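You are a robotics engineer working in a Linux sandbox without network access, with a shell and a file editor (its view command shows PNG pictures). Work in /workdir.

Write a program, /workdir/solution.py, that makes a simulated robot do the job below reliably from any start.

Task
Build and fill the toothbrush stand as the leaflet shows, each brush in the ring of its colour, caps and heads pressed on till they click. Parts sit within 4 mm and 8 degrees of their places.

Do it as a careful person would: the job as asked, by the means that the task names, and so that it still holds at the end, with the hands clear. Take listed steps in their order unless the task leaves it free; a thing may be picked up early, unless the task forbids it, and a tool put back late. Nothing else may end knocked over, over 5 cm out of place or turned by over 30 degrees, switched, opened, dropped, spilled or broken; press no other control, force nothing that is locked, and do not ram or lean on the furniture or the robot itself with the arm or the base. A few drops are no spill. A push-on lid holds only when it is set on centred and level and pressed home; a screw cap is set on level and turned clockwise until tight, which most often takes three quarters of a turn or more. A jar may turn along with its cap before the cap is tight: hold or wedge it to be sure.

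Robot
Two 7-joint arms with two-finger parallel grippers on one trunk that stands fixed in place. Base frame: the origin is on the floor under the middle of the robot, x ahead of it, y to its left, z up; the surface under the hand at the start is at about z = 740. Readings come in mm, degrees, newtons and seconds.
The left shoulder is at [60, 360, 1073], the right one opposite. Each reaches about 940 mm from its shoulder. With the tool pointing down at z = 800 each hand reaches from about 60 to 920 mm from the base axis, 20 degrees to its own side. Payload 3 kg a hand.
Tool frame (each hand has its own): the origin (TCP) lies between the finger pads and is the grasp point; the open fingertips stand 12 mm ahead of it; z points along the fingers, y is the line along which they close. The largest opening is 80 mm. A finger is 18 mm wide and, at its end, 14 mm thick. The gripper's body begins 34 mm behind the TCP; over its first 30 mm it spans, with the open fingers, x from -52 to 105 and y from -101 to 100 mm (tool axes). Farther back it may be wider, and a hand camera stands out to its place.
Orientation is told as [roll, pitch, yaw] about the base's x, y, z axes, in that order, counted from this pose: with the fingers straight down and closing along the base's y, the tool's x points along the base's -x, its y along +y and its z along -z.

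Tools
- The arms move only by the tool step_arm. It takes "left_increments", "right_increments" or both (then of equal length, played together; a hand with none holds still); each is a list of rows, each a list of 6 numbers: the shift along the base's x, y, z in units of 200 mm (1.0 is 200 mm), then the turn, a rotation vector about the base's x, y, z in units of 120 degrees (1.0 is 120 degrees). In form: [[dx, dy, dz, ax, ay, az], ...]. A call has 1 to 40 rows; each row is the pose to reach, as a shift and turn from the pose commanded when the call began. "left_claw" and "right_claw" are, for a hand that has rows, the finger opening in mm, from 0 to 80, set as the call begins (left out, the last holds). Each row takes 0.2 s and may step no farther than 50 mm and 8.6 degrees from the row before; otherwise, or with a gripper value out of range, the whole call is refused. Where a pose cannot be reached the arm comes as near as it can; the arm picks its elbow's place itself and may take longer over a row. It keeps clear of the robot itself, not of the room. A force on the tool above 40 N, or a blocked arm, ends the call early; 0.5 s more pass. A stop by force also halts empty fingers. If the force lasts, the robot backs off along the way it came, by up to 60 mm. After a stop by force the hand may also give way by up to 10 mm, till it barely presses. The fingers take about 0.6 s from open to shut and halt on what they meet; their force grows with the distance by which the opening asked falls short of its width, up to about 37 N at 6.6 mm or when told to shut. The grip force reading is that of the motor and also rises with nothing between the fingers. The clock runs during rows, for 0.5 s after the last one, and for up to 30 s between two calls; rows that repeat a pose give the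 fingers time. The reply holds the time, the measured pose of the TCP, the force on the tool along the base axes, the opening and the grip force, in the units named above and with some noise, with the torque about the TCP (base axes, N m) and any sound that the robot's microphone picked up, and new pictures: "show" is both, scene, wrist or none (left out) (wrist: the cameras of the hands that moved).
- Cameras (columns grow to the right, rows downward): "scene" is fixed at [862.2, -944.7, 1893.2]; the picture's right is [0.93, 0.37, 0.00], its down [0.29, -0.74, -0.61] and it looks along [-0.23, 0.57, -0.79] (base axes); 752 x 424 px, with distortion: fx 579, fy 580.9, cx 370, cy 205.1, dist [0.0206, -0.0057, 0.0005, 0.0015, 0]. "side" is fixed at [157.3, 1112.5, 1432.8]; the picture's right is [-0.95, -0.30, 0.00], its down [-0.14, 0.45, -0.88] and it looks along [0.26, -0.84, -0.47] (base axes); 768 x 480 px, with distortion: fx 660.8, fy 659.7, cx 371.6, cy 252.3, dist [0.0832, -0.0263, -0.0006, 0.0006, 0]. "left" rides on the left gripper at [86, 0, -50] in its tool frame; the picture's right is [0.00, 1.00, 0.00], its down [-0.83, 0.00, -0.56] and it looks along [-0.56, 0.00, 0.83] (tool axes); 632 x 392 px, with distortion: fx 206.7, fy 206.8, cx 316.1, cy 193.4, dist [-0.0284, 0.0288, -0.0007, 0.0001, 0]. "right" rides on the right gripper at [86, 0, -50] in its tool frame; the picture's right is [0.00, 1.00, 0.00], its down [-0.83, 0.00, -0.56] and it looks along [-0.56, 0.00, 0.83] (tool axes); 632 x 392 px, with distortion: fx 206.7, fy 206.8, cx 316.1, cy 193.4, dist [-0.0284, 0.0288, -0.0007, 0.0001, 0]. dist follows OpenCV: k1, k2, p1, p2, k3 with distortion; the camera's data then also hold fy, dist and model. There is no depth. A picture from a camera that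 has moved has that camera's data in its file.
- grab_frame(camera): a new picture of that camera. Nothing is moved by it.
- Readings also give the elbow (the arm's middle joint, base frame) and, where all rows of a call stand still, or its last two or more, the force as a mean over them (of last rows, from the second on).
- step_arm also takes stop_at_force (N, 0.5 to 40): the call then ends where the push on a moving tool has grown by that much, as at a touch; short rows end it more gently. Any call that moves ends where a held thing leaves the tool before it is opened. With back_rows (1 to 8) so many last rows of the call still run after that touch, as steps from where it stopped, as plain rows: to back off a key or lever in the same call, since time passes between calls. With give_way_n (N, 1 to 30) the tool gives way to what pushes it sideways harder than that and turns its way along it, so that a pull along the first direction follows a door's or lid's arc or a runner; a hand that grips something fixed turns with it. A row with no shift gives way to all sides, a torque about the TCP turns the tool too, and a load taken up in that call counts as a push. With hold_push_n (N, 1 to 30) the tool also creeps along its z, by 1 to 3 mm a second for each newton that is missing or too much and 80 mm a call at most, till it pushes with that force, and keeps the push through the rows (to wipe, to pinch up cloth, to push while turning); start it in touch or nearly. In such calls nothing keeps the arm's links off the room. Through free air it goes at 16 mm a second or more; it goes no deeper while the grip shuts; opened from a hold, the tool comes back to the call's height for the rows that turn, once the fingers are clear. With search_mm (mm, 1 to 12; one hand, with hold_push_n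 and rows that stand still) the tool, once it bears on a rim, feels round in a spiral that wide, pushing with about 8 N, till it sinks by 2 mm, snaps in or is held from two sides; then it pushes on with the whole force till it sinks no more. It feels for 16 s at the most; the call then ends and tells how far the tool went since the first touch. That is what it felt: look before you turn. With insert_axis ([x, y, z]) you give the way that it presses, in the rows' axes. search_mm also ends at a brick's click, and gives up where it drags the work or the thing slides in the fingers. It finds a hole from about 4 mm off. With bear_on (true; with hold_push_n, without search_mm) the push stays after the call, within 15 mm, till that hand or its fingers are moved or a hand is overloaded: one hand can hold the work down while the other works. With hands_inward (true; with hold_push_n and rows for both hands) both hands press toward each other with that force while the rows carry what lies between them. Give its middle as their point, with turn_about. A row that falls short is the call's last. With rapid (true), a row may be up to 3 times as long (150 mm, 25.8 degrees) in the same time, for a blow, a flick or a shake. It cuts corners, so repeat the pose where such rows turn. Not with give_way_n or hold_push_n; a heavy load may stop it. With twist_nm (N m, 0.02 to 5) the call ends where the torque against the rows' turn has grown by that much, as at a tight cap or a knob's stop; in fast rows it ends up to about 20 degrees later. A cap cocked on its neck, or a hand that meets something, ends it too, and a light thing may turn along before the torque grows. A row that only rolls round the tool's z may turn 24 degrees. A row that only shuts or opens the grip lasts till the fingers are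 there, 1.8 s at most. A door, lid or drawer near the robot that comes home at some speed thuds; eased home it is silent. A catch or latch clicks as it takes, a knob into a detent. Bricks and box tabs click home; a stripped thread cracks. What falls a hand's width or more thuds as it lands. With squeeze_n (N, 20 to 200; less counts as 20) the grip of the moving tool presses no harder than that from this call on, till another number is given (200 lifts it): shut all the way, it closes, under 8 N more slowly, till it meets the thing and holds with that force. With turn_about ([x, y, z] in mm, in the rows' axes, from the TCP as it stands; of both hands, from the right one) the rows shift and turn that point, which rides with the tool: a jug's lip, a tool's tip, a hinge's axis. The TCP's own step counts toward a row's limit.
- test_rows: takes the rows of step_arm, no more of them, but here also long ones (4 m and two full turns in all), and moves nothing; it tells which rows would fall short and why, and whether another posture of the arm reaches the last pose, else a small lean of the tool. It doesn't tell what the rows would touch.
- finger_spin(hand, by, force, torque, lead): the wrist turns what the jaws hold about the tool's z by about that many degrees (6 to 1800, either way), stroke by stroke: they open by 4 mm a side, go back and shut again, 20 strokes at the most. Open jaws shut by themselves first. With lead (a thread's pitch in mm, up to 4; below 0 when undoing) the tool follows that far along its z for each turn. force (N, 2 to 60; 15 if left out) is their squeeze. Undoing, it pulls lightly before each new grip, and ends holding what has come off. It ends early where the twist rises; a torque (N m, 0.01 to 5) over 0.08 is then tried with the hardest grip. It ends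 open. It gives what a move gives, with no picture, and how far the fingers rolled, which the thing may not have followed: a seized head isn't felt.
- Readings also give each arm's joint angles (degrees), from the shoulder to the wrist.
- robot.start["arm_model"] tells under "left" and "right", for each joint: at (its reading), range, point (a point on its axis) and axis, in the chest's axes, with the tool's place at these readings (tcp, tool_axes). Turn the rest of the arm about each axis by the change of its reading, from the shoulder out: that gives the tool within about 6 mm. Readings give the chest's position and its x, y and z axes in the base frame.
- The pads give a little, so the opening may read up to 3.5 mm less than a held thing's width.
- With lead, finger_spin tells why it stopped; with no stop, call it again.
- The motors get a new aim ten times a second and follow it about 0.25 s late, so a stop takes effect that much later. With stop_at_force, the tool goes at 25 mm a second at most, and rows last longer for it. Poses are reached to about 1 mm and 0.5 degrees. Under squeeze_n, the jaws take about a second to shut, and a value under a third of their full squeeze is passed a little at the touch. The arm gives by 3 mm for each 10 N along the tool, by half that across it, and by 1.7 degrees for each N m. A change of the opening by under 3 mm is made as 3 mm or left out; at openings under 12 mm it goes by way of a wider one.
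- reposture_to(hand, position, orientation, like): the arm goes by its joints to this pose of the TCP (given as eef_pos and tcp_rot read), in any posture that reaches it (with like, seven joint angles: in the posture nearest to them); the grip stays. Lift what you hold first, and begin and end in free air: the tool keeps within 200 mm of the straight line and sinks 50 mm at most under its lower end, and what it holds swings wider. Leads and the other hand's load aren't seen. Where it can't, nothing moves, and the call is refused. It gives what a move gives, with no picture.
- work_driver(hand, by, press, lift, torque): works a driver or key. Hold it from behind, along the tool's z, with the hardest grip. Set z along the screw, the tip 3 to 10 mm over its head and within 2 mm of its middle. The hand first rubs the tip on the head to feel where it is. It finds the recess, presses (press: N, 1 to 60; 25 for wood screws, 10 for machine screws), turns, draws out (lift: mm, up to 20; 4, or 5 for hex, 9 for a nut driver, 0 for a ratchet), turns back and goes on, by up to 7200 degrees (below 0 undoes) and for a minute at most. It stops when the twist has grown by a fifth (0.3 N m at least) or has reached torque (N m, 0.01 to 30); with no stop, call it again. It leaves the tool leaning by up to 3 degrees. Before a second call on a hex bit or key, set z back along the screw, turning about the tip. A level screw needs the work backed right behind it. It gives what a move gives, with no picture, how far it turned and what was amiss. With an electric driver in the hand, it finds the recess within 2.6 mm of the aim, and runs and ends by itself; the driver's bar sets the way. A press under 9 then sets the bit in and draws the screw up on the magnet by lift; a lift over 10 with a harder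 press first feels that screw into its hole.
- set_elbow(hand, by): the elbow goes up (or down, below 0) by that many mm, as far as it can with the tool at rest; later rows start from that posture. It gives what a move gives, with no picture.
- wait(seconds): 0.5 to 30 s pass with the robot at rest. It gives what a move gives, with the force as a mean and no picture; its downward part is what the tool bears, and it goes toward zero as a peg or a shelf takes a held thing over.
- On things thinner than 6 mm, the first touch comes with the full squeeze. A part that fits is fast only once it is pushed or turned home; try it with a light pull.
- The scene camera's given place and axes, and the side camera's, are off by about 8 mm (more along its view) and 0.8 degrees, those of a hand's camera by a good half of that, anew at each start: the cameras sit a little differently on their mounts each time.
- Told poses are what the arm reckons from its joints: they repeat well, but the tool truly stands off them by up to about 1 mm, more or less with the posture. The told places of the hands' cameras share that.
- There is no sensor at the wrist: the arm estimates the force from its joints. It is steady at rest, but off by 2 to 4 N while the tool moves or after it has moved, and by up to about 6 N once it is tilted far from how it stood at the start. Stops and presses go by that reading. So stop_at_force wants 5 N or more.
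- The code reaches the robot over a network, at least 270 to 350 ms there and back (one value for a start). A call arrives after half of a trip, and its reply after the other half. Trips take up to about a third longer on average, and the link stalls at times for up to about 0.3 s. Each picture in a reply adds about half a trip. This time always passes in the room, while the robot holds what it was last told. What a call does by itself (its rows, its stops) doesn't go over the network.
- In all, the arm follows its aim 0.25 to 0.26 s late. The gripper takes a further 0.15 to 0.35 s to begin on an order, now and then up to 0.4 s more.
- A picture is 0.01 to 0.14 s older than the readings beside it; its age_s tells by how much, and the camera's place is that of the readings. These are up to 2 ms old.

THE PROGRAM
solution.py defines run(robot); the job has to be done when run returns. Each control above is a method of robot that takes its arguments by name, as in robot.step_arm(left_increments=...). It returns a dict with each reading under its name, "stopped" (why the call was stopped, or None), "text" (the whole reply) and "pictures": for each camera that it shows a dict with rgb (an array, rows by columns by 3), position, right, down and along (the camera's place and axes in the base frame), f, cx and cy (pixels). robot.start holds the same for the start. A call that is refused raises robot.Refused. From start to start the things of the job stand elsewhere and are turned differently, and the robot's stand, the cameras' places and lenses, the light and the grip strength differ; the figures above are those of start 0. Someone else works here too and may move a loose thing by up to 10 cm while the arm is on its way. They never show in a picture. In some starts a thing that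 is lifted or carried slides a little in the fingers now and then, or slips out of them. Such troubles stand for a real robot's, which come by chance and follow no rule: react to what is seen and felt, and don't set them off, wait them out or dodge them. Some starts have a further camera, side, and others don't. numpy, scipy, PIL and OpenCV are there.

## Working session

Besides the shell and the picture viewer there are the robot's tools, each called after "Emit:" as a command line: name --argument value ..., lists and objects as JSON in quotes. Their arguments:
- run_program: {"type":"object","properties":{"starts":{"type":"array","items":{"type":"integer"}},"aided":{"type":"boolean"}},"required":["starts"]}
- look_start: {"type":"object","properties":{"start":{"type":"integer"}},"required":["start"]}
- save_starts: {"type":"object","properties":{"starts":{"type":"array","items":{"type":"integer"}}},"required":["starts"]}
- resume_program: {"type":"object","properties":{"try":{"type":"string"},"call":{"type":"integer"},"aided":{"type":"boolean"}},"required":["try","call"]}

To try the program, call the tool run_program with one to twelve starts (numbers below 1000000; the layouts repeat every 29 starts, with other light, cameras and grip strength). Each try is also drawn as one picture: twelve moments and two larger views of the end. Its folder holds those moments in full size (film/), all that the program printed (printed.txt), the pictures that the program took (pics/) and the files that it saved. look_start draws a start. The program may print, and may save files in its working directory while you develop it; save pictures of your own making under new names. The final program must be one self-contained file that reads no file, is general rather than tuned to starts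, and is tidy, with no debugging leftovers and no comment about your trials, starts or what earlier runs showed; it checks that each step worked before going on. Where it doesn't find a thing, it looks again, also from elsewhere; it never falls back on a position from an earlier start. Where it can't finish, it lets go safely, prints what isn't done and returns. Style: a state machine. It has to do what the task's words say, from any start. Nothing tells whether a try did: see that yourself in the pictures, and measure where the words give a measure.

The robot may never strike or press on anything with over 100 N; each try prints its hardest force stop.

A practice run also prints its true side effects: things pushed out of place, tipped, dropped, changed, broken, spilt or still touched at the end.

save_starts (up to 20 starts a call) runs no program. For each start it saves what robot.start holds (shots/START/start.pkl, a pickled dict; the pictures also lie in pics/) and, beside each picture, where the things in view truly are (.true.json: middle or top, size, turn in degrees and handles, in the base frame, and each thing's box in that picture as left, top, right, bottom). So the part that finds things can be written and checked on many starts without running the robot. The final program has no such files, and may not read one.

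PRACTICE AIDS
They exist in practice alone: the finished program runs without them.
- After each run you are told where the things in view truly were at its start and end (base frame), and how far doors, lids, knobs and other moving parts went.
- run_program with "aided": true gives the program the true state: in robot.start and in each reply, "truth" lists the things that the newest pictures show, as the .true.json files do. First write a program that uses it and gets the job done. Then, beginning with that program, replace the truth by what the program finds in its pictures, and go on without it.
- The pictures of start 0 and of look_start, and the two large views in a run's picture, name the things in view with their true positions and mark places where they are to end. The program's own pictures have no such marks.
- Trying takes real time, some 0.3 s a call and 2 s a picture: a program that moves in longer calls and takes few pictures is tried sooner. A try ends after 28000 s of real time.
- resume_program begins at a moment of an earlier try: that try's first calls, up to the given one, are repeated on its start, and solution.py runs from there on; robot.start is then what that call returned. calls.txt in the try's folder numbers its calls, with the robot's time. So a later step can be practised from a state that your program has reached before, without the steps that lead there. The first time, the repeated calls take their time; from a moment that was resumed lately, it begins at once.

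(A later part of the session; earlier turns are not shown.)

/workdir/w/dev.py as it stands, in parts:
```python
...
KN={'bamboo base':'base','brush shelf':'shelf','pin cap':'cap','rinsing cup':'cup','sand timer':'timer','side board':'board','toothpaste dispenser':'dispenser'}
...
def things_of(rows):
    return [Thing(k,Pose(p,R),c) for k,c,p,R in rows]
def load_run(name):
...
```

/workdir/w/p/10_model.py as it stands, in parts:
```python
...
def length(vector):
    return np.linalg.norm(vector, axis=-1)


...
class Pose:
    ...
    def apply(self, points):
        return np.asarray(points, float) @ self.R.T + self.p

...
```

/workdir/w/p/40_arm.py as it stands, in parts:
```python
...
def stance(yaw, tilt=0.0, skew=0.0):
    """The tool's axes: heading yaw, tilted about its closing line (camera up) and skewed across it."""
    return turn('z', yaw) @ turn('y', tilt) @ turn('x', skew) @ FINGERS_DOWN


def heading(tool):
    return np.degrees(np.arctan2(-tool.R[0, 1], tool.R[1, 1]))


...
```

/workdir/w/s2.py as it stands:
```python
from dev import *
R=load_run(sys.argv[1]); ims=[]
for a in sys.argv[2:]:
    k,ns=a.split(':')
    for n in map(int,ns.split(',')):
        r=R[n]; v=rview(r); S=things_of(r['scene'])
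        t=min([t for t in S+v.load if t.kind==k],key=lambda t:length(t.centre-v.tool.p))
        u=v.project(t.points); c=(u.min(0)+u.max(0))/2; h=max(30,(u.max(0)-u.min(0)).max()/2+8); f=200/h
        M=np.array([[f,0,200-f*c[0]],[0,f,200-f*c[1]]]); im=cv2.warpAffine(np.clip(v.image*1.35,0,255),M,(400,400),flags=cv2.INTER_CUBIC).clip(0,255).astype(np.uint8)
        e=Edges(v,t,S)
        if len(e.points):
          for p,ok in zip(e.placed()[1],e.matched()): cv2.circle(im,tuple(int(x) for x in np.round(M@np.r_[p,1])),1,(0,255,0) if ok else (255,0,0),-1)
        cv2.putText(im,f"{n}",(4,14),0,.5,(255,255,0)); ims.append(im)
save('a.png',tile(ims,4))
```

Emit:
run_program --starts '[101,102,104,105,106,107]' --aided true

```text
start 101: the program ran to its end; ended at 281 s after 104 calls; force stops 0; side effects: none; picture: runs/014_start101/film.png
truly, at the start (base frame, mm): bamboo base middle [509.0, -2.0, 753.0], turned -95.0 degrees; side board middle [448.0, 316.0, 784.0], turned -91.0 degrees; rinsing cup middle [353.0, -109.0, 775.0], turned -109.0 degrees; side board middle [447.0, 256.0, 784.0], turned -91.0 degrees; rinsing cup middle [359.0, 184.0, 775.0], turned 112.0 degrees; brush shelf middle [603.0, 304.0, 762.0], turned -81.0 degrees; pink brush handle middle [646.0, -354.0, 810.0], turned -92.0 degrees; green brush handle middle [649.0, -254.0, 810.0], turned -92.0 degrees; blue brush handle middle [644.0, -404.0, 810.0], turned -92.0 degrees; orange brush handle middle [647.0, -304.0, 810.0], turned -92.0 degrees; toothpaste dispenser middle [361.0, -436.0, 789.0], turned -74.0 degrees; sand timer middle [388.0, -254.0, 774.0], turned 40.0 degrees; pin cap middle [399.0, 110.0, 747.0], turned -92.0 degrees; pin cap middle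 [503.0, 389.0, 747.0], turned -61.0 degrees; pink brush head middle [597.0, -302.0, 778.0], turned -92.0 degrees; green brush head middle [594.0, -402.0, 778.0], turned -92.0 degrees
truly, at the end (base frame, mm): bamboo base middle [503.0, -3.0, 753.0], turned -96.0 degrees; side board middle [528.0, -129.0, 787.0], turned -96.0 degrees; rinsing cup middle [353.0, -109.0, 775.0], turned -109.0 degrees; side board middle [556.0, 114.0, 787.0], turned -96.0 degrees; rinsing cup middle [359.0, 184.0, 775.0], turned 112.0 degrees; brush shelf middle [603.0, 304.0, 762.0], turned -81.0 degrees; pink brush handle middle [646.0, -354.0, 810.0], turned -92.0 degrees; green brush handle middle [649.0, -254.0, 810.0], turned -92.0 degrees; blue brush handle middle [644.0, -404.0, 810.0], turned -92.0 degrees; orange brush handle middle [647.0, -304.0, 810.0], turned -92.0 degrees; toothpaste dispenser middle [361.0, -436.0, 789.0], turned -74.0 degrees; sand timer middle [388.0, -254.0, 774.0], turned 40.0 degrees; pin cap middle [399.0, 110.0, 747.0], turned -92.0 degrees; pin cap middle [503.0, 389.0, 747.0], turned -61.0 degrees; pink brush head middle [597.0, -302.0, 778.0], turned -92.0 degrees; green brush head middle [594.0, -402.0, 778.0], turned -92.0 degrees
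missed #59 board height 9.0 e; plan #64 board ; missed #91 board height 9.5 e; find #96 board ; skip #102 board ; Not done: the white board at x = 122 on the base.
Not done: the white shelf at x = 0 on the base.
Not done: the white cap at x = -122 on the base.
Not done: the white cap at x = 122 on the base.
Not done: the pink handle at x = -78 on the base.
Not done: the green handle at x = -26 on the base.
Not done: the blue handle at x = 26 on the base.
Not done: the orange handle at x = 78 on the base.
Not done: the pink head at x = -78 on the base.
Not done: the green head at x = -26 on the base.
Not done: the blue head at x = 26 on the base.
Not done: the orange head at x = 78 on the base.
Not done: the white timer at x = 28 on the base.
Not done: the white dispenser at x = -28 on the base.
Not done: the white cup at x = -96 on the base.
Not done: the white cup at x = 96 on the base.
| placed 1 calls 104 cpu 22

start 102: the program ran to its end; ended at 797 s after 327 calls; force stops 0; side effects: none; picture: runs/014_start102/film.png
truly, at the start (base frame, mm): bamboo base middle [698.0, -125.0, 753.0], turned -85.0 degrees; side board middle [650.0, 184.0, 784.0], turned -90.0 degrees; rinsing cup middle [449.0, 129.0, 775.0], turned 60.0 degrees; side board middle [650.0, 124.0, 784.0], turned -90.0 degrees; rinsing cup middle [486.0, 38.0, 775.0], turned -151.0 degrees; brush shelf middle [739.0, 265.0, 762.0], turned -88.0 degrees; pink brush handle middle [801.0, -458.0, 810.0], turned -97.0 degrees; green brush handle middle [814.0, -359.0, 810.0], turned -97.0 degrees; blue brush handle middle [795.0, -508.0, 810.0], turned -97.0 degrees; orange brush handle middle [808.0, -409.0, 810.0], turned -97.0 degrees; toothpaste dispenser middle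 [490.0, -131.0, 789.0], turned 166.0 degrees; sand timer middle [619.0, -392.0, 774.0], turned -30.0 degrees; pin cap middle [523.0, 252.0, 747.0], turned -31.0 degrees; pin cap middle [568.0, 205.0, 747.0], turned -114.0 degrees; pink brush head middle [758.0, -402.0, 778.0], turned -97.0 degrees; green brush head middle [745.0, -502.0, 778.0], turned -97.0 degrees
truly, at the end (base frame, mm): bamboo base middle [698.0, -125.0, 753.0], turned -85.0 degrees; side board middle [749.0, -243.0, 787.0], turned -85.0 degrees; rinsing cup middle [671.0, -224.0, 793.0], turned 57.0 degrees; side board middle [728.0, -1.0, 787.0], turned -85.0 degrees; rinsing cup middle [653.0, -33.0, 793.0], turned -149.0 degrees; brush shelf middle [738.0, -122.0, 811.0], turned -85.0 degrees; pink brush handle middle [732.0, -44.0, 812.0], turned -85.0 degrees; green brush handle middle [736.0, -95.0, 812.0], turned -85.0 degrees; blue brush handle middle [741.0, -147.0, 812.0], turned -85.0 degrees; orange brush handle middle [744.0, -199.0, 812.0], turned -84.0 degrees; toothpaste dispenser middle [659.0, -102.0, 797.0], turned 160.0 degrees; sand timer middle [665.0, -156.0, 782.0], turned -24.0 degrees; pin cap middle [749.0, -243.0, 823.0], turned -25.0 degrees; pin cap middle [728.0, -1.0, 823.0], turned -109.0 degrees; pink brush head middle [730.0, -44.0, 892.0], turned -85.0 degrees; green brush head middle [735.0, -95.0, 892.0], turned -85.0 degrees
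missed #52 board height 11.0 ; | placed 17 calls 327 cpu 50

start 104: the program ran to its end; ended at 786 s after 315 calls; force stops 0; side effects: none; picture: runs/014_start104/film.png
truly, at the start (base frame, mm): bamboo base middle [652.0, 15.0, 753.0], turned -74.0 degrees; side board middle [649.0, 361.0, 784.0], turned -87.0 degrees; rinsing cup middle [558.0, 268.0, 775.0], turned 142.0 degrees; side board middle [652.0, 302.0, 784.0], turned -87.0 degrees; rinsing cup middle [494.0, 420.0, 775.0], turned 86.0 degrees; brush shelf middle [803.0, 401.0, 762.0], turned -78.0 degrees; pink brush handle middle [782.0, -321.0, 810.0], turned -93.0 degrees; green brush handle middle [787.0, -221.0, 810.0], turned -93.0 degrees; blue brush handle middle [779.0, -371.0, 810.0], turned -93.0 degrees; orange brush handle middle [784.0, -271.0, 810.0], turned -93.0 degrees; toothpaste dispenser middle [533.0, -341.0, 789.0], turned 32.0 degrees; sand timer middle [506.0, -281.0, 774.0], turned 78.0 degrees; pin cap middle [455.0, 285.0, 747.0], turned 23.0 degrees; pin cap middle [567.0, 392.0, 747.0], turned -107.0 degrees; pink brush head middle [734.0, -269.0, 778.0], turned -93.0 degrees; green brush head middle [729.0, -369.0, 778.0], turned -93.0 degrees
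truly, at the end (base frame, mm): bamboo base middle [652.0, 15.0, 753.0], turned -74.0 degrees; side board middle [657.0, 143.0, 787.0], turned -74.0 degrees; rinsing cup middle [591.0, 97.0, 793.0], turned 148.0 degrees; side board middle [724.0, -91.0, 787.0], turned -74.0 degrees; rinsing cup middle [644.0, -87.0, 793.0], turned 93.0 degrees; brush shelf middle [691.0, 26.0, 811.0], turned -74.0 degrees; pink brush handle middle [669.0, 101.0, 812.0], turned -73.0 degrees; green brush handle middle [684.0, 52.0, 812.0], turned -74.0 degrees; blue brush handle middle [698.0, 1.0, 812.0], turned -73.0 degrees; orange brush handle middle [713.0, -49.0, 812.0], turned -74.0 degrees; toothpaste dispenser middle [611.0, 32.0, 797.0], turned 35.0 degrees; sand timer middle [626.0, -22.0, 782.0], turned 109.0 degrees; pin cap middle [657.0, 143.0, 823.0], turned 27.0 degrees; pin cap middle [724.0, -91.0, 823.0], turned 135.0 degrees; pink brush head middle [668.0, 100.0, 892.0], turned -74.0 degrees; green brush head middle [683.0, 51.0, 892.0], turned -74.0 degrees
| placed 17 calls 315 cpu 49

start 105: the program ran to its end; ended at 790 s after 316 calls; force stops 0; side effects: none; picture: runs/014_start105/film.png
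truly, at the start (base frame, mm): bamboo base middle [574.0, 8.0, 753.0], turned 171.0 degrees; side board middle [589.0, 400.0, 784.0], turned -118.0 degrees; rinsing cup middle [491.0, 186.0, 775.0], turned -110.0 degrees; side board middle [561.0, 347.0, 784.0], turned -118.0 degrees; rinsing cup middle [453.0, 329.0, 775.0], turned -102.0 degrees; brush shelf middle [715.0, 342.0, 762.0], turned -87.0 degrees; pink brush handle middle [665.0, -279.0, 810.0], turned -91.0 degrees; green brush handle middle [667.0, -179.0, 810.0], turned -91.0 degrees; blue brush handle middle [665.0, -329.0, 810.0], turned -91.0 degrees; orange brush handle middle [666.0, -229.0, 810.0], turned -91.0 degrees; toothpaste dispenser middle [471.0, -212.0, 789.0], turned -16.0 degrees; sand timer middle [531.0, -123.0, 774.0], turned -21.0 degrees; pin cap middle [500.0, 599.0, 747.0], turned -118.0 degrees; pin cap middle [496.0, 496.0, 747.0], turned -52.0 degrees; pink brush head middle [616.0, -228.0, 778.0], turned -91.0 degrees; green brush head middle [614.0, -328.0, 778.0], turned -91.0 degrees
truly, at the end (base frame, mm): bamboo base middle [574.0, 8.0, 753.0], turned 171.0 degrees; side board middle [689.0, -50.0, 787.0], turned 171.0 degrees; rinsing cup middle [675.0, 30.0, 793.0], turned -106.0 degrees; side board middle [448.0, -12.0, 787.0], turned 171.0 degrees; rinsing cup middle [485.0, 58.0, 793.0], turned -98.0 degrees; brush shelf middle [568.0, -31.0, 811.0], turned 171.0 degrees; pink brush handle middle [646.0, -43.0, 812.0], turned 171.0 degrees; green brush handle middle [594.0, -35.0, 812.0], turned 172.0 degrees; blue brush handle middle [542.0, -26.0, 812.0], turned 171.0 degrees; orange brush handle middle [492.0, -19.0, 812.0], turned 172.0 degrees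; toothpaste dispenser middle [607.0, 39.0, 797.0], turned -14.0 degrees; sand timer middle [551.0, 49.0, 782.0], turned 120.0 degrees; pin cap middle [448.0, -12.0, 823.0], turned -112.0 degrees; pin cap middle [689.0, -50.0, 823.0], turned -46.0 degrees; pink brush head middle [646.0, -41.0, 892.0], turned 172.0 degrees; green brush head middle [595.0, -34.0, 892.0], turned 171.0 degrees
| placed 17 calls 316 cpu 55

start 106: the program ran to its end; ended at 807 s after 325 calls; force stops 0; side effects: none; picture: runs/014_start106/film.png
truly, at the start (base frame, mm): bamboo base middle [709.0, -100.0, 753.0], turned -110.0 degrees; side board middle [617.0, 165.0, 784.0], turned -84.0 degrees; rinsing cup middle [517.0, 120.0, 775.0], turned 89.0 degrees; side board middle [623.0, 106.0, 784.0], turned -84.0 degrees; rinsing cup middle [589.0, 265.0, 775.0], turned 123.0 degrees; brush shelf middle [741.0, 210.0, 762.0], turned -85.0 degrees; pink brush handle middle [725.0, -477.0, 810.0], turned -87.0 degrees; green brush handle middle [720.0, -377.0, 810.0], turned -87.0 degrees; blue brush handle middle [727.0, -527.0, 810.0], turned -87.0 degrees; orange brush handle middle [723.0, -427.0, 810.0], turned -87.0 degrees; toothpaste dispenser middle [514.0, -48.0, 789.0], turned -110.0 degrees; sand timer middle [577.0, -324.0, 774.0], turned 132.0 degrees; pin cap middle [508.0, 205.0, 747.0], turned -49.0 degrees; pin cap middle [608.0, 352.0, 747.0], turned 18.0 degrees; pink brush head middle [672.0, -429.0, 778.0], turned -87.0 degrees; green brush head middle [677.0, -529.0, 778.0], turned -87.0 degrees
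truly, at the end (base frame, mm): bamboo base middle [709.0, -100.0, 753.0], turned -110.0 degrees; side board middle [706.0, -229.0, 787.0], turned -110.0 degrees; rinsing cup middle [643.0, -178.0, 793.0], turned 84.0 degrees; side board middle [789.0, 1.0, 787.0], turned -110.0 degrees; rinsing cup middle [708.0, 2.0, 793.0], turned 118.0 degrees; brush shelf middle [748.0, -114.0, 811.0], turned -110.0 degrees; pink brush handle middle [774.0, -41.0, 812.0], turned -110.0 degrees; green brush handle middle [756.0, -90.0, 812.0], turned -110.0 degrees; blue brush handle middle [739.0, -138.0, 812.0], turned -111.0 degrees; orange brush handle middle [721.0, -187.0, 812.0], turned -111.0 degrees; toothpaste dispenser middle [684.0, -61.0, 797.0], turned -113.0 degrees; sand timer middle [666.0, -114.0, 782.0], turned 127.0 degrees; pin cap middle [706.0, -229.0, 823.0], turned -53.0 degrees; pin cap middle [789.0, 1.0, 823.0], turned 148.0 degrees; pink brush head middle [773.0, -40.0, 892.0], turned -110.0 degrees; green brush head middle [755.0, -89.0, 892.0], turned -110.0 degrees
missed #49 board height 7.9 e; missed #253 head height 15.1 ; | placed 17 calls 325 cpu 50

start 107: the program ran to its end; ended at 226 s after 67 calls; force stops 0; side effects: tb side1 is still touched; picture: runs/014_start107/film.png
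truly, at the start (base frame, mm): bamboo base middle [724.0, 8.0, 753.0], turned 80.0 degrees; side board middle [581.0, 301.0, 784.0], turned -77.0 degrees; rinsing cup middle [569.0, -76.0, 775.0], turned -25.0 degrees; side board middle [594.0, 242.0, 784.0], turned -77.0 degrees; rinsing cup middle [512.0, 84.0, 775.0], turned 176.0 degrees; brush shelf middle [768.0, 352.0, 762.0], turned -84.0 degrees; pink brush handle middle [800.0, -370.0, 810.0], turned -106.0 degrees; green brush handle middle [828.0, -273.0, 810.0], turned -106.0 degrees; blue brush handle middle [786.0, -418.0, 810.0], turned -106.0 degrees; orange brush handle middle [814.0, -322.0, 810.0], turned -106.0 degrees; toothpaste dispenser middle [601.0, -215.0, 789.0], turned -40.0 degrees; sand timer middle [703.0, -173.0, 774.0], turned 101.0 degrees; pin cap middle [486.0, 277.0, 747.0], turned -17.0 degrees; pin cap middle [496.0, 144.0, 747.0], turned 74.0 degrees; pink brush head middle [766.0, -308.0, 778.0], turned -106.0 degrees; green brush head middle [738.0, -404.0, 778.0], turned -106.0 degrees
truly, at the end (base frame, mm): bamboo base middle [722.0, 9.0, 753.0], turned 79.0 degrees; side board middle [581.0, 301.0, 784.0], turned -77.0 degrees; rinsing cup middle [569.0, -76.0, 775.0], turned -25.0 degrees; side board middle [363.0, 681.0, 1074.0], turned -70.0 degrees; rinsing cup middle [512.0, 84.0, 775.0], turned 176.0 degrees; brush shelf middle [768.0, 352.0, 762.0], turned -84.0 degrees; pink brush handle middle [800.0, -370.0, 810.0], turned -106.0 degrees; green brush handle middle [828.0, -273.0, 810.0], turned -106.0 degrees; blue brush handle middle [786.0, -418.0, 810.0], turned -106.0 degrees; orange brush handle middle [814.0, -322.0, 810.0], turned -106.0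 degrees; toothpaste dispenser middle [601.0, -215.0, 789.0], turned -40.0 degrees; sand timer middle [703.0, -173.0, 774.0], turned 101.0 degrees; pin cap middle [486.0, 277.0, 747.0], turned -17.0 degrees; pin cap middle [496.0, 144.0, 747.0], turned 74.0 degrees; pink brush head middle [766.0, -308.0, 778.0], turned -106.0 degrees; green brush head middle [738.0, -404.0, 778.0], turned -106.0 degrees
missed #45 board height 14.1 ; missed #47 board height 10.5 ; missed #51 board height 13.1 ; missed #53 board height 8.9 e; missed #61 board height 5.3 e; missed #66 board height 13.2 ; skip #66 board ; Not done: the white board at x = -122 on the base.
Not done: the white board at x = 122 on the base.
Not done: the white shelf at x = 0 on the base.
Not done: the white cap at x = -122 on the base.
Not done: the white cap at x = 122 on the base.
Not done: the pink handle at x = -78 on the base.
Not done: the green handle at x = -26 on the base.
Not done: the blue handle at x = 26 on the base.
Not done: the orange handle at x = 78 on the base.
Not done: the pink head at x = -78 on the base.
Not done: the green head at x = -26 on the base.
Not done: the blue head at x = 26 on the base.
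Not done: the orange head at x = 78 on the base.
Not done: the white timer at x = 28 on the base.
Not done: the white dispenser at x = -28 on the base.
Not done: the white cup at x = -96 on the base.
Not done: the white cup at x = 96 on the base.
| placed 0 calls 67 cpu 19
```

```bash
cd /workdir/runs; sed -n '/== approach #/,$p' 014_start107/log.txt | head -78 | cut -c1-230
```

```text
== approach #34 ('board', 'white', -122) board left cost 3.4 spin 180 spot None
   #35 t110 l n15 [594.5 241.8 897.1] h13/0 e[ 0.3 -0.3 -0.3] 0.2 F[-0.4, -0.5, -0.4] w30.2 q3:6    LOOK
  fit board v1 d(tool)[-0.15, -0.2, -0.08] r[-0.   0.   0.1] -> [594.4 241.9 745.1] y-77.5 l0.0 q0.79/77 c1.00
   #36 t111 l n3 [594.  242.  847.4] h13/0 e[-0.4  0.1 -0.1] 0.2 F[0.4, 0.8, 0.1] w30.2 q3:5    LOOK
  fit board v1 d(tool)[0.37, 0.48, -0.34] r[-0.  0.  0.] -> [593.9 242.3 745.4] y-77.5 l0.0 q0.90/74 c0.96
  fit board v2 d(tool)[0.01, -0.18, -0.11] r[-0.  0.  0.] -> [593.9 242.1 745.5] y-77.5 l0.0 q0.86/151 c0.98
== grasp #36 ('board', 'white', -122) 
   #37 t113 l n1 [594.5 242.  841.7] h13/0 e[ 0.6 -0.1  0.3] 0.2 F[0.2, -0.1, 0.0] w30.2 q3:5    
   #38 t116 l n13 [593.5 242.3 797.6] h12/0 e[-0.4  0.2 -0.3] 0.2 F[0.4, -0.1, 0.4] w30.2 q3:4 {'stop_at_force': 10}   
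   #39 t117 l n1 [593.5 242.4 797.8] h12/0 e[0.  0.1 0.2] 0.0 F[0.6, 0.1, 0.4] w30.2 q3:4    LOOK
  fit board v1 d(tool)[1.15, 0.28, -0.71] r[ 0. -0.  0.] -> [592.7 242.2 746.2] y-77.5 l0.0 q0.69/74 c0.82
  fit board v3 d(tool)[-0.63, -0.06, 0.09] r[ 0.  0. -0.] -> [593.4 242.2 746.2] y-77.5 l0.0 q0.79/225 c0.90
   #40 t119 l n2 [593.5 242.4 797.8] h12/0 e[0. 0. 0.] 0.0 F[0.7, -0.1, 0.4] w9.4 q3:4 {'squeeze_n': 200}   LOOK
  fit board v1 d(tool)[0.0, 0.85, -0.0] r[ 0.1 -0.  -0.3] -> [593.2 243.1 746.2] y-77.2 l0.1 q0.75/47 c0.84
== carry #40 ('board', 'white', -122) 
   #41 t124 l n18 [ 662.6 -105.9  849.5] h-11/0 e[ 0.  -0.1 -0.1] 0.3 F[-0.1, 0.7, -0.4] w9.4 q3:12    LOOK
== align #41 ('board', 'white', -122) 
  fit board v1 d(tool)[2.2, -0.01, 1.4] r[ 0.   2.4 -0. ] -> [ 660.6 -104.6  796.4] y-100.2 l2.2 q0.46/53 c0.86
  fit base v1 d(tool)[-0.01, 0.12, -0.19] r[-0. -0.  0.] -> [723.9   7.9 740.2] y79.6 l0.0 q0.97/526 c0.92
   #42 t126 l n2 [ 661.9 -106.   817.9] h-11/2 e[-0.6 -0.3 -0.4] 0.3 F[-0.2, 0.5, -0.4] w9.4 q3:11    LOOK
  fit board v1 d(tool)[-0.65, -0.0, 1.34] r[-0.  -0.7  0. ] -> [ 662.4 -105.4  763.5] y-100.6 l0.5 q0.39/50 c0.87
  fit base v2 d(tool)[0.17, 0.18, 0.34] r[-0. -0. -0.] -> [723.8   8.1 739.8] y79.6 l0.0 q0.97/965 c0.96
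== insert #42 ('board', 'white', -122) target [ 662.5 -104.7  747.8] y-100.4 l0.0
   #43 t128 l n6 [ 663.2 -106.   815.1] h-11/3 e[ 0.7 -0.5  2.2] 0.3 F[-1.3, -0.8, 3.6] w9.4 q3:11    
   #44 t130 l n6 [ 662.9 -105.3  815.1] h-10/3 e[0.  0.3 2.2] 0.4 F[-4.2, 1.8, 6.2] w9.4 q3:11    
== lower #44 ('board', 'white', -122) height 14.2 err(tool) [ -0.3   0.2 -14.2] heard 
   #45 t133 l n18 [ 662.8 -105.5  815. ] h-10/3 e[-0.1 -0.2 21.1] 0.4 F[-0.1, -0.1, -1.0] w9.4 q3:10 {'stop_at_force': 8}  7 (left hand): the force on the tool changed by as much as w 
== missed #45 ('board', 'white', -122) height 14.1 err(tool) [ -0.6  -0.  -14.1] heard 
   #46 t150 l n3 [ 662.5 -105.8  811.3] h-11/3 e[-0.3 -0.3 -3.7] 0.9 F[0.6, 0.3, 4.3] w9.4 q3:10 {'hold_push_n': 10, 'search_mm': 3, 'insert_axis': [0, 0, -1]}   
== lower #46 ('board', 'white', -122) height 10.4 err(tool) [ -0.8  -0.5 -10.4] heard 
   #47 t152 l n15 [ 660.8 -106.1  811.4] h-10/3 e[-1.7 -0.3 17.5] 0.9 F[-2.1, 1.1, 0.2] w9.4 q3:10 {'stop_at_force': 8}  5 (left hand): the force on the tool changed by as much as w 
== missed #47 ('board', 'white', -122) height 10.5 err(tool) [  1.2  -0.9 -10.5] heard 
   #48 t153 l n3 [ 660.2 -106.7  845.5] h-10/3 e[-0.6 -0.6 -0.4] 0.2 F[-2.3, 0.1, -0.1] w9.4 q3:10    LOOK
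== align #48 ('board', 'white', -122) 
  fit board v1 d(tool)[-7.57, 0.02, -0.49] r[-0.  -8.2  0. ] -> [ 667.8 -107.3  793.2] y-99.9 l8.3 q0.48/54 c0.87
  fit base v1 d(tool)[-0.16, -0.21, -0.29] r[ 0. -0.  0.] -> [723.9   7.9 740.1] y79.6 l0.0 q0.97/526 c0.89
   #49 t155 l n3 [ 662.5 -105.3  817.7] h-11/6 e[ 0.   0.4 -0.2] 0.1 F[0.3, 0.9, -1.6] w9.4 q3:12    LOOK
  fit board v1 d(tool)[-0.22, 0.0, -0.53] r[-0.  -0.2 -0. ] -> [ 662.8 -104.4  765.4] y-100.3 l0.2 q0.14/53 c0.87
  fit base v2 d(tool)[0.14, 0.14, -0.05] r[ 0. -0.  0.] -> [723.8   8.1 740.2] y79.6 l0.0 q0.97/956 c0.94
== insert #49 ('board', 'white', -122) target [ 662.4 -104.7  748.1] y-100.4 l0.0
   #50 t158 l n6 [ 662.4 -105.6  814. ] h-11/6 e[ 0.1 -0.   1.1] 0.1 F[0.6, 0.5, 1.0] w9.4 q3:12    
== lower #50 ('board', 'white', -122) height 13.1 err(tool) [  0.   -0.  -13.1] heard 
   #51 t159 l n17 [ 662.6 -105.7  814. ] h-11/6 e[ 0.2 -0.1 20.1] 0.1 F[1.0, 0.6, 1.4] w9.4 q3:12 {'stop_at_force': 8}  5 (left hand): the force on the tool changed by as much as w 
== missed #51 ('board', 'white', -122) height 13.1 err(tool) [ -0.2  -0.  -13.1] heard 
   #52 t177 l n3 [ 661.6 -105.4  810.2] h-11/5 e[-1.   0.3 -3.8] 1.0 F[-1.6, -1.1, 6.9] w9.3 q3:11 {'hold_push_n': 10, 'search_mm': 3, 'insert_axis': [0, 0, -1]}   
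== lower #52 ('board', 'white', -122) height 9.3 err(tool) [ 0.2 -0.3 -9.3] heard 
   #53 t179 l n14 [ 660.3 -104.8  809.8] h-11/5 e[-1.3  0.6 15.9] 1.0 F[0.0, 0.1, 1.1] w9.3 q3:11 {'stop_at_force': 8}  5 (left hand): the force on the tool changed by as much as w 
== missed #53 ('board', 'white', -122) height 8.9 err(tool) [ 1.9  0.3 -8.9] heard 
   #54 t180 l n3 [ 660.4 -104.1  845.8] h-11/6 e[ 0.1  0.7 -0.1] 0.6 F[-0.6, -0.4, 0.3] w9.3 q3:12    LOOK
== align #54 ('board', 'white', -122) 
  fit board v1 d(tool)[-7.36, -0.01, -2.88] r[ 0.  -8.1 -0. ] -> [ 667.7 -104.6  795.1] y-100.1 l7.8 q0.49/55 c0.86
  fit base v1 d(tool)[0.18, -0.27, 0.46] r[-0. -0.  0.] -> [723.5   7.8 739.8] y79.6 l0.0 q0.98/510 c1.00
   #55 t182 l n3 [ 661.7 -105.1  816.4] h-11/14 e[0.1 0.5 0.5] 0.2 F[-0.2, 0.3, -0.8] w9.3 q3:12    LOOK
  fit board v1 d(tool)[-0.2, 0.0, 0.03] r[-0.  -0.2  0. ] -> [ 662.5 -104.4  765.1] y-100.6 l0.5 q0.12/55 c0.83
  fit base v2 d(tool)[-0.9, 0.12, -0.33] r[ 0.1 -0.  -0.1] -> [724.5   7.8 739.9] y79.7 l0.0 q0.94/938 c1.00
== insert #55 ('board', 'white', -122) target [ 663.3 -105.1  747.9] y-100.3 l0.0
   #56 t185 l n6 [ 661.7 -105.2  812.7] h-10/14 e[-1.2  0.6  1.6] 0.4 F[-1.2, 0.8, 4.2] w9.3 q3:12    
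   #57 t186 l n6 [ 661.7 -105.2  812.7] h-10/14 e[-0.6  0.4  1.6] 0.4 F[-0.6, 0.7, 4.0] w9.3 q3:12    
   #58 t188 l n6 [ 661.  -104.9  812.4] h-11/13 e[-1.3  0.7  1.3] 0.5 F[-1.2, 0.5, 5.8] w9.3 q3:7    
   #59 t189 l n6 [ 661.1 -104.8  812.4] h-11/13 e[-1.   0.5  1.3] 0.5 F[-1.2, 0.5, 5.6] w9.3 q3:7    
   #60 t191 l n6 [ 660.3 -104.   808.1] h-11/14 e[-1.9  1.3 -3. ] 0.5 F[-1.1, -0.3, -0.8] w9.3 q3:6    
== lower #60 ('board', 'white', -122) height 9.0 err(tool) [ 3.1  1.1 -9. ] heard 
   #61 t193 l n14 [ 660.4 -104.1  804.4] h-10/14 e[ 0.1 -0.1 12.3] 0.1 F[-0.4, 0.2, 0.6] w9.3 q3:6 {'stop_at_force': 8}  8 (left hand): the force on the tool changed by as much as w 
== missed #61 ('board', 'white', -122) height 5.3 err(tool) [ 3.   1.1 -5.3] heard 
   #62 t211 l n3 [ 659.8 -102.9  803.6] h-12/14 e[-0.6  1.2 -0.8] 1.3 F[-7.9, -0.4, 11.2] w9.4 q3:6 {'hold_push_n': 10, 'search_mm': 3, 'insert_axis': [0, 0, -1]}   
   #63 t212 l n3 [ 663.  -101.7  838.4] h-12/14 e[ 3.2  1.2 -5.7] 0.4 F[0.7, -0.3, -1.0] w9.4 q3:6    LOOK
== align #63 ('board', 'white', -122) 
  fit board v1 d(tool)[2.6, -0.01, 0.02] r[ 0.  3. -0.] -> [ 660.9 -100.5  787.8] y-101.3 l3.1 q0.37/56 c0.85
  fit base v1 d(tool)[2.36, 0.79, -0.11] r[-0.2 -0.   0.8] -> [722.4   9.  740.5] y78.9 l0.1 q0.99/481 c1.00
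   #64 t214 l n2 [ 659.3 -104.2  816.7] h-12/11 e[ 0.2 -0.5  0.5] 0.4 F[0.1, 0.3, -0.2] w9.4 q3:6    LOOK
  fit board v1 d(tool)[-0.19, 0.01, 0.35] r[-0.  -0.2  0. ] -> [ 659.9 -103.9  765.7] y-101.3 l0.4 q0.21/57 c0.76
  fit base v2 d(tool)[-0.07, -0.11, 0.26] r[-0.  -0.   0.1] -> [722.4   8.9 740.3] y78.8 l0.1 q0.98/912 c1.00
== insert #64 ('board', 'white', -122) target [ 659.5 -103.   748.2] y-101.2 l0.1
   #65 t216 l n6 [ 658.8 -103.6  812.1] h-12/11 e[-0.1  0.1  1.2] 0.1 F[-0.6, 1.5, 2.6] w9.4 q3:5    
== lower #65 ('board', 'white', -122) height 13.2 err(tool) [  0.1   0.2 -13.2] heard 
   #66 t218 l n17 [ 658.9 -103.8  812.1] h-12/11 e[ 0.1 -0.2 20.2] 0.0 F[0.1, 1.2, 0.2] w9.4 q3:5 {'stop_at_force': 8}  5 (left hand): the force on the tool changed by as much as w 
== missed #66 ('board', 'white', -122) height 13.2 err(tool) [ -0.1   0.  -13.2] heard 
== skip #66 ('board', 'white', -122) 
```

```bash
cd /workdir/runs; sed -n '/== approach #/,$p' 014_start101/log.txt | head -48 | cut -c1-230
```

```text
== approach #48 ('board', 'white', -122) board left cost 1.9 spin 180 spot None
   #49 t139 l n24 [447.  256.3 897.2] h-1/0 e[ 0.4 -0.1 -0.2] 0.2 F[1.7, -1.2, 0.9] w30.4 q3:-19    LOOK
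  fit board v1 d(tool)[-0.26, 0.16, -0.14] r[0. 0. 0.] -> [446.9 256.6 745.1] y88.7 l0.0 q0.78/77 c1.00
   #50 t141 l n3 [446.5 256.7 847.5] h-1/0 e[-0.4  0.1 -0. ] 0.4 F[1.0, -0.2, 0.7] w30.4 q3:-18    LOOK
  fit board v1 d(tool)[0.21, 0.22, -0.23] r[ 0.  0. -0.] -> [446.7 256.8 745.4] y88.7 l0.0 q0.85/74 c1.00
  fit board v2 d(tool)[0.19, -0.1, -0.23] r[ 0. -0. -0.] -> [446.5 256.7 745.6] y88.7 l0.0 q0.85/151 c1.00
== grasp #50 ('board', 'white', -122) 
   #51 t142 l n1 [447.2 256.7 841.9] h-1/0 e[ 0.7 -0.   0.4] 0.2 F[0.3, -0.7, -2.4] w30.4 q3:-18    
   #52 t146 l n13 [446.1 256.7 797.9] h-1/0 e[-0.4 -0.  -0.1] 0.2 F[1.2, -0.5, 0.8] w30.4 q3:-16 {'stop_at_force': 10}   
   #53 t147 l n1 [446.1 256.7 798. ] h-1/0 e[0.  0.  0.1] 0.0 F[1.2, -0.6, 0.8] w30.4 q3:-16    LOOK
  fit board v1 d(tool)[1.57, 0.07, -0.7] r[ 0. -0.  0.] -> [444.9 256.8 746.3] y88.7 l0.0 q0.79/64 c0.82
  fit board v3 d(tool)[-0.89, -0.03, 0.01] r[ 0. -0. -0.] -> [445.8 256.8 746.3] y88.7 l0.0 q0.83/211 c0.91
   #54 t149 l n2 [446.  256.6 798.1] h-1/0 e[-0.1 -0.1  0.1] 0.5 F[0.6, -0.3, 0.8] w9.2 q3:-17 {'squeeze_n': 200}   LOOK
  fit board v1 d(tool)[0.0, 0.3, -0.0] r[ 0.1  0.  -0.4] -> [445.8 257.1 746.3] y89.1 l0.1 q0.80/37 c0.90
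== carry #54 ('board', 'white', -122) 
   #55 t152 l n12 [559.2 116.1 849.3] h-5/0 e[ 0.4 -0.2 -0.5] 0.2 F[0.3, 0.9, -1.0] w9.2 q3:-16    LOOK
== align #55 ('board', 'white', -122) 
  fit board v1 d(tool)[-0.16, 0.02, -0.29] r[-0.  -0.2  0. ] -> [559.  116.8 797.8] y85.4 l0.1 q0.67/41 c0.92
  fit base v1 d(tool)[-0.19, 0.58, -0.12] r[-0.  0. -0.] -> [509.3  -1.  740.1] y-94.5 l0.0 q0.92/423 c1.00
   #56 t154 l n3 [558.9 117.1 816.8] h-5/0 e[-0.1  0.2 -0.1] 0.1 F[1.2, -0.6, -0.2] w9.2 q3:-14    LOOK
  fit board v1 d(tool)[-0.42, -0.01, -0.02] r[-0.  -0.5 -0. ] -> [559.2 117.6 765. ] y85.4 l0.5 q0.39/40 c0.92
  fit base v2 d(tool)[-0.06, -0.19, -0.0] r[-0. -0. -0.] -> [509.4  -1.2 740.1] y-94.5 l0.0 q0.92/754 c1.00
== insert #56 ('board', 'white', -122) target [558.9 117.3 748.2] y85.5 l0.0
   #57 t156 l n6 [558.4 116.7 812. ] h-5/0 e[-0.6  0.  -0. ] 0.1 F[0.5, 0.8, -0.4] w9.2 q3:-14    
   #58 t158 l n6 [558.9 116.5 812.4] h-5/0 e[ 0.2 -0.2  0.4] 0.1 F[0.6, 0.3, 0.2] w9.2 q3:-14    
== lower #58 ('board', 'white', -122) height 12.4 err(tool) [  0.1  -0.3 -12.4] heard 
   #59 t160 l n17 [558.6 116.8 809. ] h-5/0 e[-0.3  0.3 16. ] 0.0 F[0.5, -1.0, 0.2] w9.2 q3:-14 {'stop_at_force': 8}  7 (left hand): the force on the tool changed by as much as w 
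== missed #59 ('board', 'white', -122) height 9.0 err(tool) [ 0.4  0.  -9. ] heard 
   #60 t178 l n3 [556.4 115.  800.7] h-5/1 e[-2.2 -1.8 -8.3] 1.2 F[-1.0, 6.3, 8.6] w9.2 q3:-12 {'hold_push_n': 10, 'search_mm': 3, 'insert_axis': [0, 0, -1]}   
== lower #60 ('board', 'white', -122) height 0.7 err(tool) [ 2.9 -3.  -0.7] heard 
   #61 t180 l n7 [556.4 114.8 800.8] h-4/1 e[ 0.  -0.2  7.8] 0.6 F[-1.0, 4.5, 1.5] w9.2 q3:-12 {'stop_at_force': 8}  5 (left hand): the force on the tool changed by as much as w 
== release #61 ('board', 'white', -122) height 0.8 err(tool) [ 3.2 -3.  -0.8] heard 
   #62 t182 l n2 [556.4 114.9 800.8] h-4/1 e[0.  0.1 0. ] 0.0 F[0.1, 0.6, -0.4] w30.4 q3:-12 {'squeeze_n': 200}   
== verify #62 ('board', 'white', -122) 
   #63 t184 l n5 [555.8 112.6 848.6] h-4/1 e[-0.6 -2.3 -0. ] 0.8 F[-0.5, -0.5, -0.5] w30.4 q3:-13    LOOK
   #64 t186 l n4 [556.  114.6 890.4] h-4/1 e[-0.4 -0.3 -0.2] 0.4 F[-0.5, -0.1, -1.2] w30.4 q3:-15    LOOK
  fit board v2 d(tool)[1.98, -2.93, -0.59] r[ 0.3 -0.5  0.1] -> [556.7 114.5 748.8] y85.4 l0.6 q0.68/144 c1.00
== plan #64 ('board', 'white', -122) 
== approach #65 ('board', 'white', -122) board left cost 0.0 spin 180 spot None
   #66 t188 l n4 [556.  114.6 900.8] h-5/1 e[-0.2 -0.2 -0.5] 0.3 F[-1.0, -1.6, -1.0] w30.4 q3:-15    LOOK
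  fit board v1 d(tool)[-0.21, 0.2, -0.03] r[ 0.  0. -0.] -> [556.9 114.7 748.9] y85.5 l0.6 q0.62/74 c1.00
   #67 t190 l n3 [557.  115.3 851.9] h-5/0 e[0.6 0.3 0.6] 0.3 F[-1.2, -0.4, 0.6] w30.4 q3:-13    LOOK
  fit board v1 d(tool)[0.38, 0.23, -0.23] r[ 0.  0. -0.] -> [556.5 115.  749.1] y85.5 l0.6 q0.74/68 c1.00
  fit board v2 d(tool)[-0.04, -0.09, -0.04] r[ 0.  0. -0.] -> [556.6 114.9 749.1] y85.5 l0.6 q0.70/144 c1.00
== grasp #67 ('board', 'white', -122) 
   #68 t191 l n1 [556.6 114.9 845.8] h-4/0 e[ 0.5 -0.2 -0.1] 0.4 F[-0.6, -0.1, -0.1] w30.4 q3:-13    
   #69 t194 l n13 [555.5 115.1 801. ] h-5/1 e[-0.6 -0.  -0.5] 0.2 F[0.0, -1.3, -0.4] w30.4 q3:-11 {'stop_at_force': 10}   
   #70 t196 l n1 [555.5 115.1 801.2] h-5/1 e[0.  0.  0.2] 0.1 F[0.1, -1.2, -0.4] w30.4 q3:-11    LOOK
```

```bash
cd /workdir/w; python3 s2.py 014_start107 board:35,36,39,40,41,42,48,49
```

```text
(no output)
```

View /workdir/w/a.png

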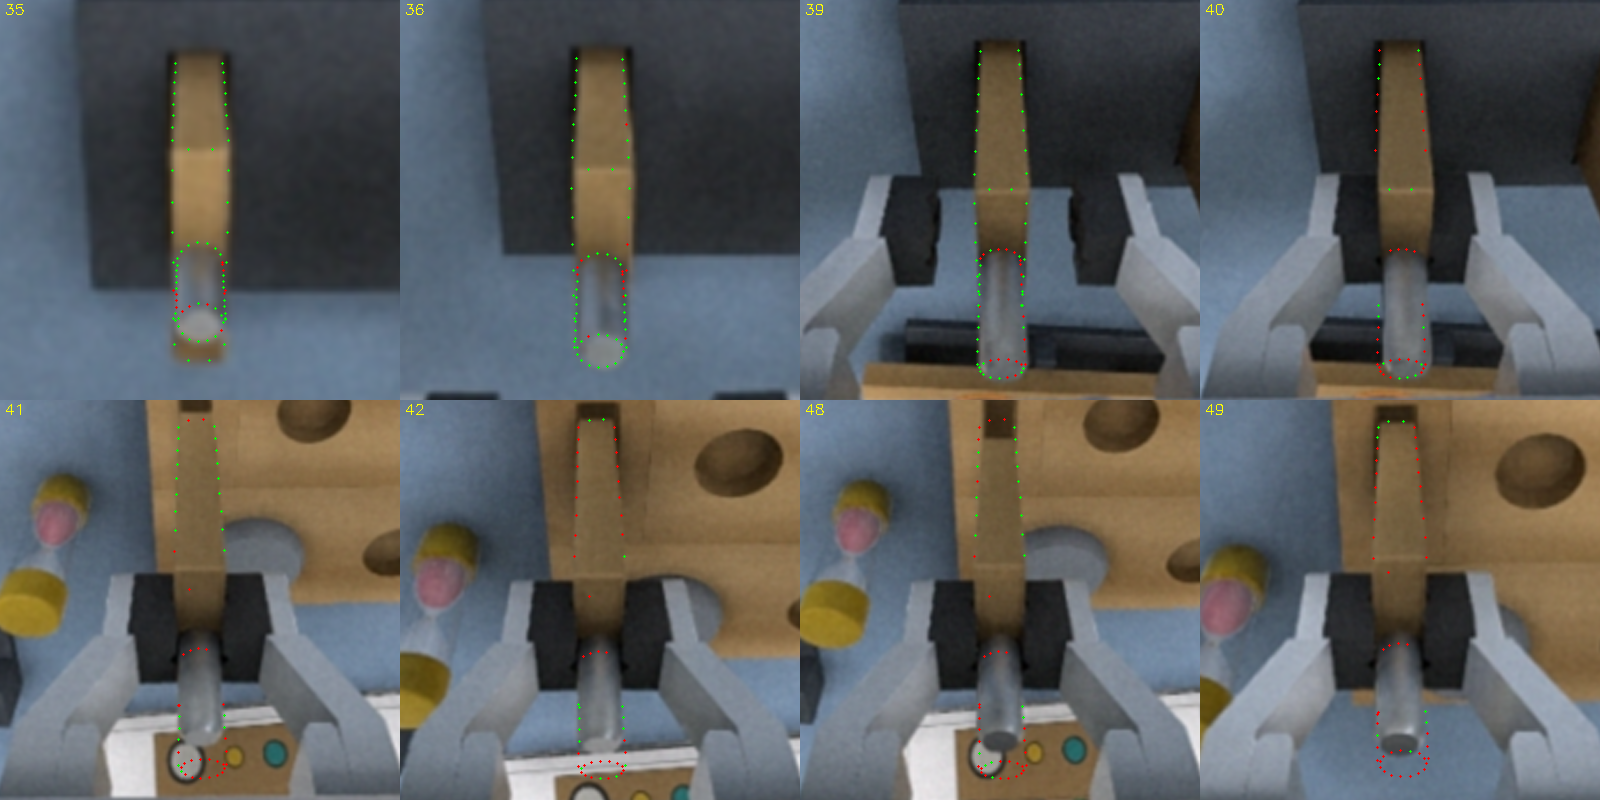

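```bash
cd /workdir/w; cat > s3.py <<'E'
from dev import *
NK={v:k for k,v in KN.items()}
HT=dict(board=78,shelf=10,cap=14,handle=128,head=64,timer=68,dispenser=98,cup=70)
def true_of(r,t):
    c=t.pose.apply((0,0,HT[t.kind]/2)); T=[x for x in r['truth'] or () if x['name'].endswith(t.kind) and length(np.array(x['centre'])-c)<25]
    return (T[0],c) if T else (None,c)
if __name__=='__main__':
  for run in sys.argv[1:]:
    R=load_run(run); print(run)
    for r in R.values():
        if r['load']:
            t=things_of(r['load'])[0]; T,c=true_of(r,t)
            if T:
                d=(np.array(T['centre'])-c)@stance(heading(Pose(r['p'],r['R'])))
                if length(d)>1.7 or abs(T['tilt']-t.pose.lean)>1.2: print('  ',r['n'],r['state'],t.kind,d.round(1),'tilt',T['tilt'],round(t.pose.lean,1),'w',r['w'])
E
python3 s3.py 014_start10{1,2,4,5,6,7} 011_start10{1,2,3}
```

```text
014_start101
   56 align board [-1.3 -0.6  1. ] tilt 0 0.0 w 9.2
   87 carry board [-1.  -0.4  1.5] tilt 0 0.1 w 9.2
   88 align board [-1.4 -0.5  1.4] tilt 0 0.3 w 9.2
014_start102
   48 align board [-1.7 -0.1  1.8] tilt 0 0.1 w 9.3
   100 carry cap [-1.8  0.3  1.1] tilt 0 0.4 w 19.0
   101 align cap [-0.6 -0.3  2.2] tilt 6 0.5 w 19.0
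   201 align head [ 1.3 -1.5 -0.1] tilt 0 0.3 w 9.1
   270 carry timer [-0.3 -0.1  0.5] tilt 2 0.4 w 22.6
   286 carry dispenser [ 0.2 -1.7 -0.1] tilt 1 0.3 w 29.8
014_start104
   44 carry board [-2.  -0.1  0.6] tilt 0 0.6 w 9.4
   45 align board [-1.3 -0.4  1.8] tilt 2 0.5 w 9.4
   78 carry shelf [-0.3 -0.6  3.5] tilt 0 0.4 w 43.6
   189 carry head [ 2.4  0.  -0.4] tilt 1 0.4 w 9.4
   190 align head [ 1.8 -0.1 -0.5] tilt 1 0.3 w 9.4
   205 carry head [1.8 0.  0.8] tilt 1 0.1 w 9.1
   206 align head [ 2.2 -0.6 -0.3] tilt 1 0.4 w 9.1
014_start105
   113 carry cap [-2.  -0.1  0.7] tilt 0 0.1 w 19.2
   114 align cap [-2.1  0.3  0.5] tilt 0 0.1 w 19.2
   130 align handle [-1.2 -0.3  1.2] tilt 0 0.1 w 25.0
   144 align handle [-1.1 -1.3  0.8] tilt 0 0.4 w 25.0
   176 align handle [-1.8 -0.6 -0.1] tilt 0 0.1 w 25.2
   295 align cup [ 1.7 -0.8  1. ] tilt 0 0.2 w 45.8
014_start106
   46 align board [-0.5  1.2 -0.2] tilt 2 0.0 w 9.4
   195 carry head [0.9 1.4 0.9] tilt 1 0.6 w 9.0
   212 carry head [ 2.  -0.8  0.2] tilt 0 0.1 w 9.4
   213 align head [ 2.  -0.2  0.7] tilt 0 0.2 w 9.4
   317 align cup [-0.6  0.2  2.4] tilt 1 0.2 w 45.7
014_start107
   41 carry board [-0.5 -0.9  5.9] tilt 0 0.2 w 9.4
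   42 align board [-1.2 -0.6  4.8] tilt 2 0.3 w 9.4
   48 missed board [-3.9 -0.4  3.4] tilt 10 0.2 w 9.4
   49 align board [-1.5 -0.3  3.9] tilt 2 0.1 w 9.4
   54 missed board [-2.7 -0.2  3. ] tilt 10 0.3 w 9.3
   55 align board [ 0.1 -0.6  4.2] tilt 3 0.2 w 9.3
   63 missed board [ 0.2 -1.1  4.2] tilt 1 0.1 w 9.4
   64 align board [-0.2 -0.4  4. ] tilt 3 0.4 w 9.4
011_start101
   217 align head [ 0.4 -0.4 -0.1] tilt 3 0.0 w 8.9
011_start102
   210 carry head [ 1.  -2.3  0.1] tilt 0 0.2 w 9.3
   278 carry timer [ 3.  -0.5  0.1] tilt 1 0.2 w 22.7
   279 align timer [3.  0.3 0.7] tilt 1 0.4 w 22.7
   287 missed timer [ 7.7  0.6 -2. ] tilt 10 0.3 w 22.7
   288 align timer [5.3 0.2 0.2] tilt 6 0.1 w 22.7
   301 carry timer [ 4.  -0.7 -0.8] tilt 2 0.2 w 22.7
   302 align timer [ 4.1 -0.8 -0.8] tilt 2 0.4 w 22.7
   318 carry timer [ 4.4 -1.  -0.6] tilt 2 0.3 w 22.7
   319 align timer [ 4.1 -1.  -0.6] tilt 2 0.3 w 22.7
   332 carry timer [ 4.9 -0.  -0.9] tilt 2 0.3 w 22.9
   333 align timer [ 4.9  0.1 -1. ] tilt 2 0.2 w 22.9
   340 missed timer [ 8.2 -0.2 -1.6] tilt 10 0.2 w 22.7
   341 align timer [4.  0.2 0.5] tilt 3 0.2 w 22.7
   356 carry timer [ 4.  -1.8 -1. ] tilt 2 0.4 w 22.7
   357 align timer [ 4.4 -1.2 -0.3] tilt 2 0.1 w 22.7
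   373 carry timer [ 3.7 -1.4 -1. ] tilt 2 0.3 w 22.7
   374 align timer [ 3.5 -1.2 -0.5] tilt 2 0.2 w 22.7
   389 carry timer [ 4.   0.1 -1. ] tilt 2 0.1 w 22.7
   390 align timer [ 2.6 -0.2  0.4] tilt 1 0.2 w 22.7
011_start103
```

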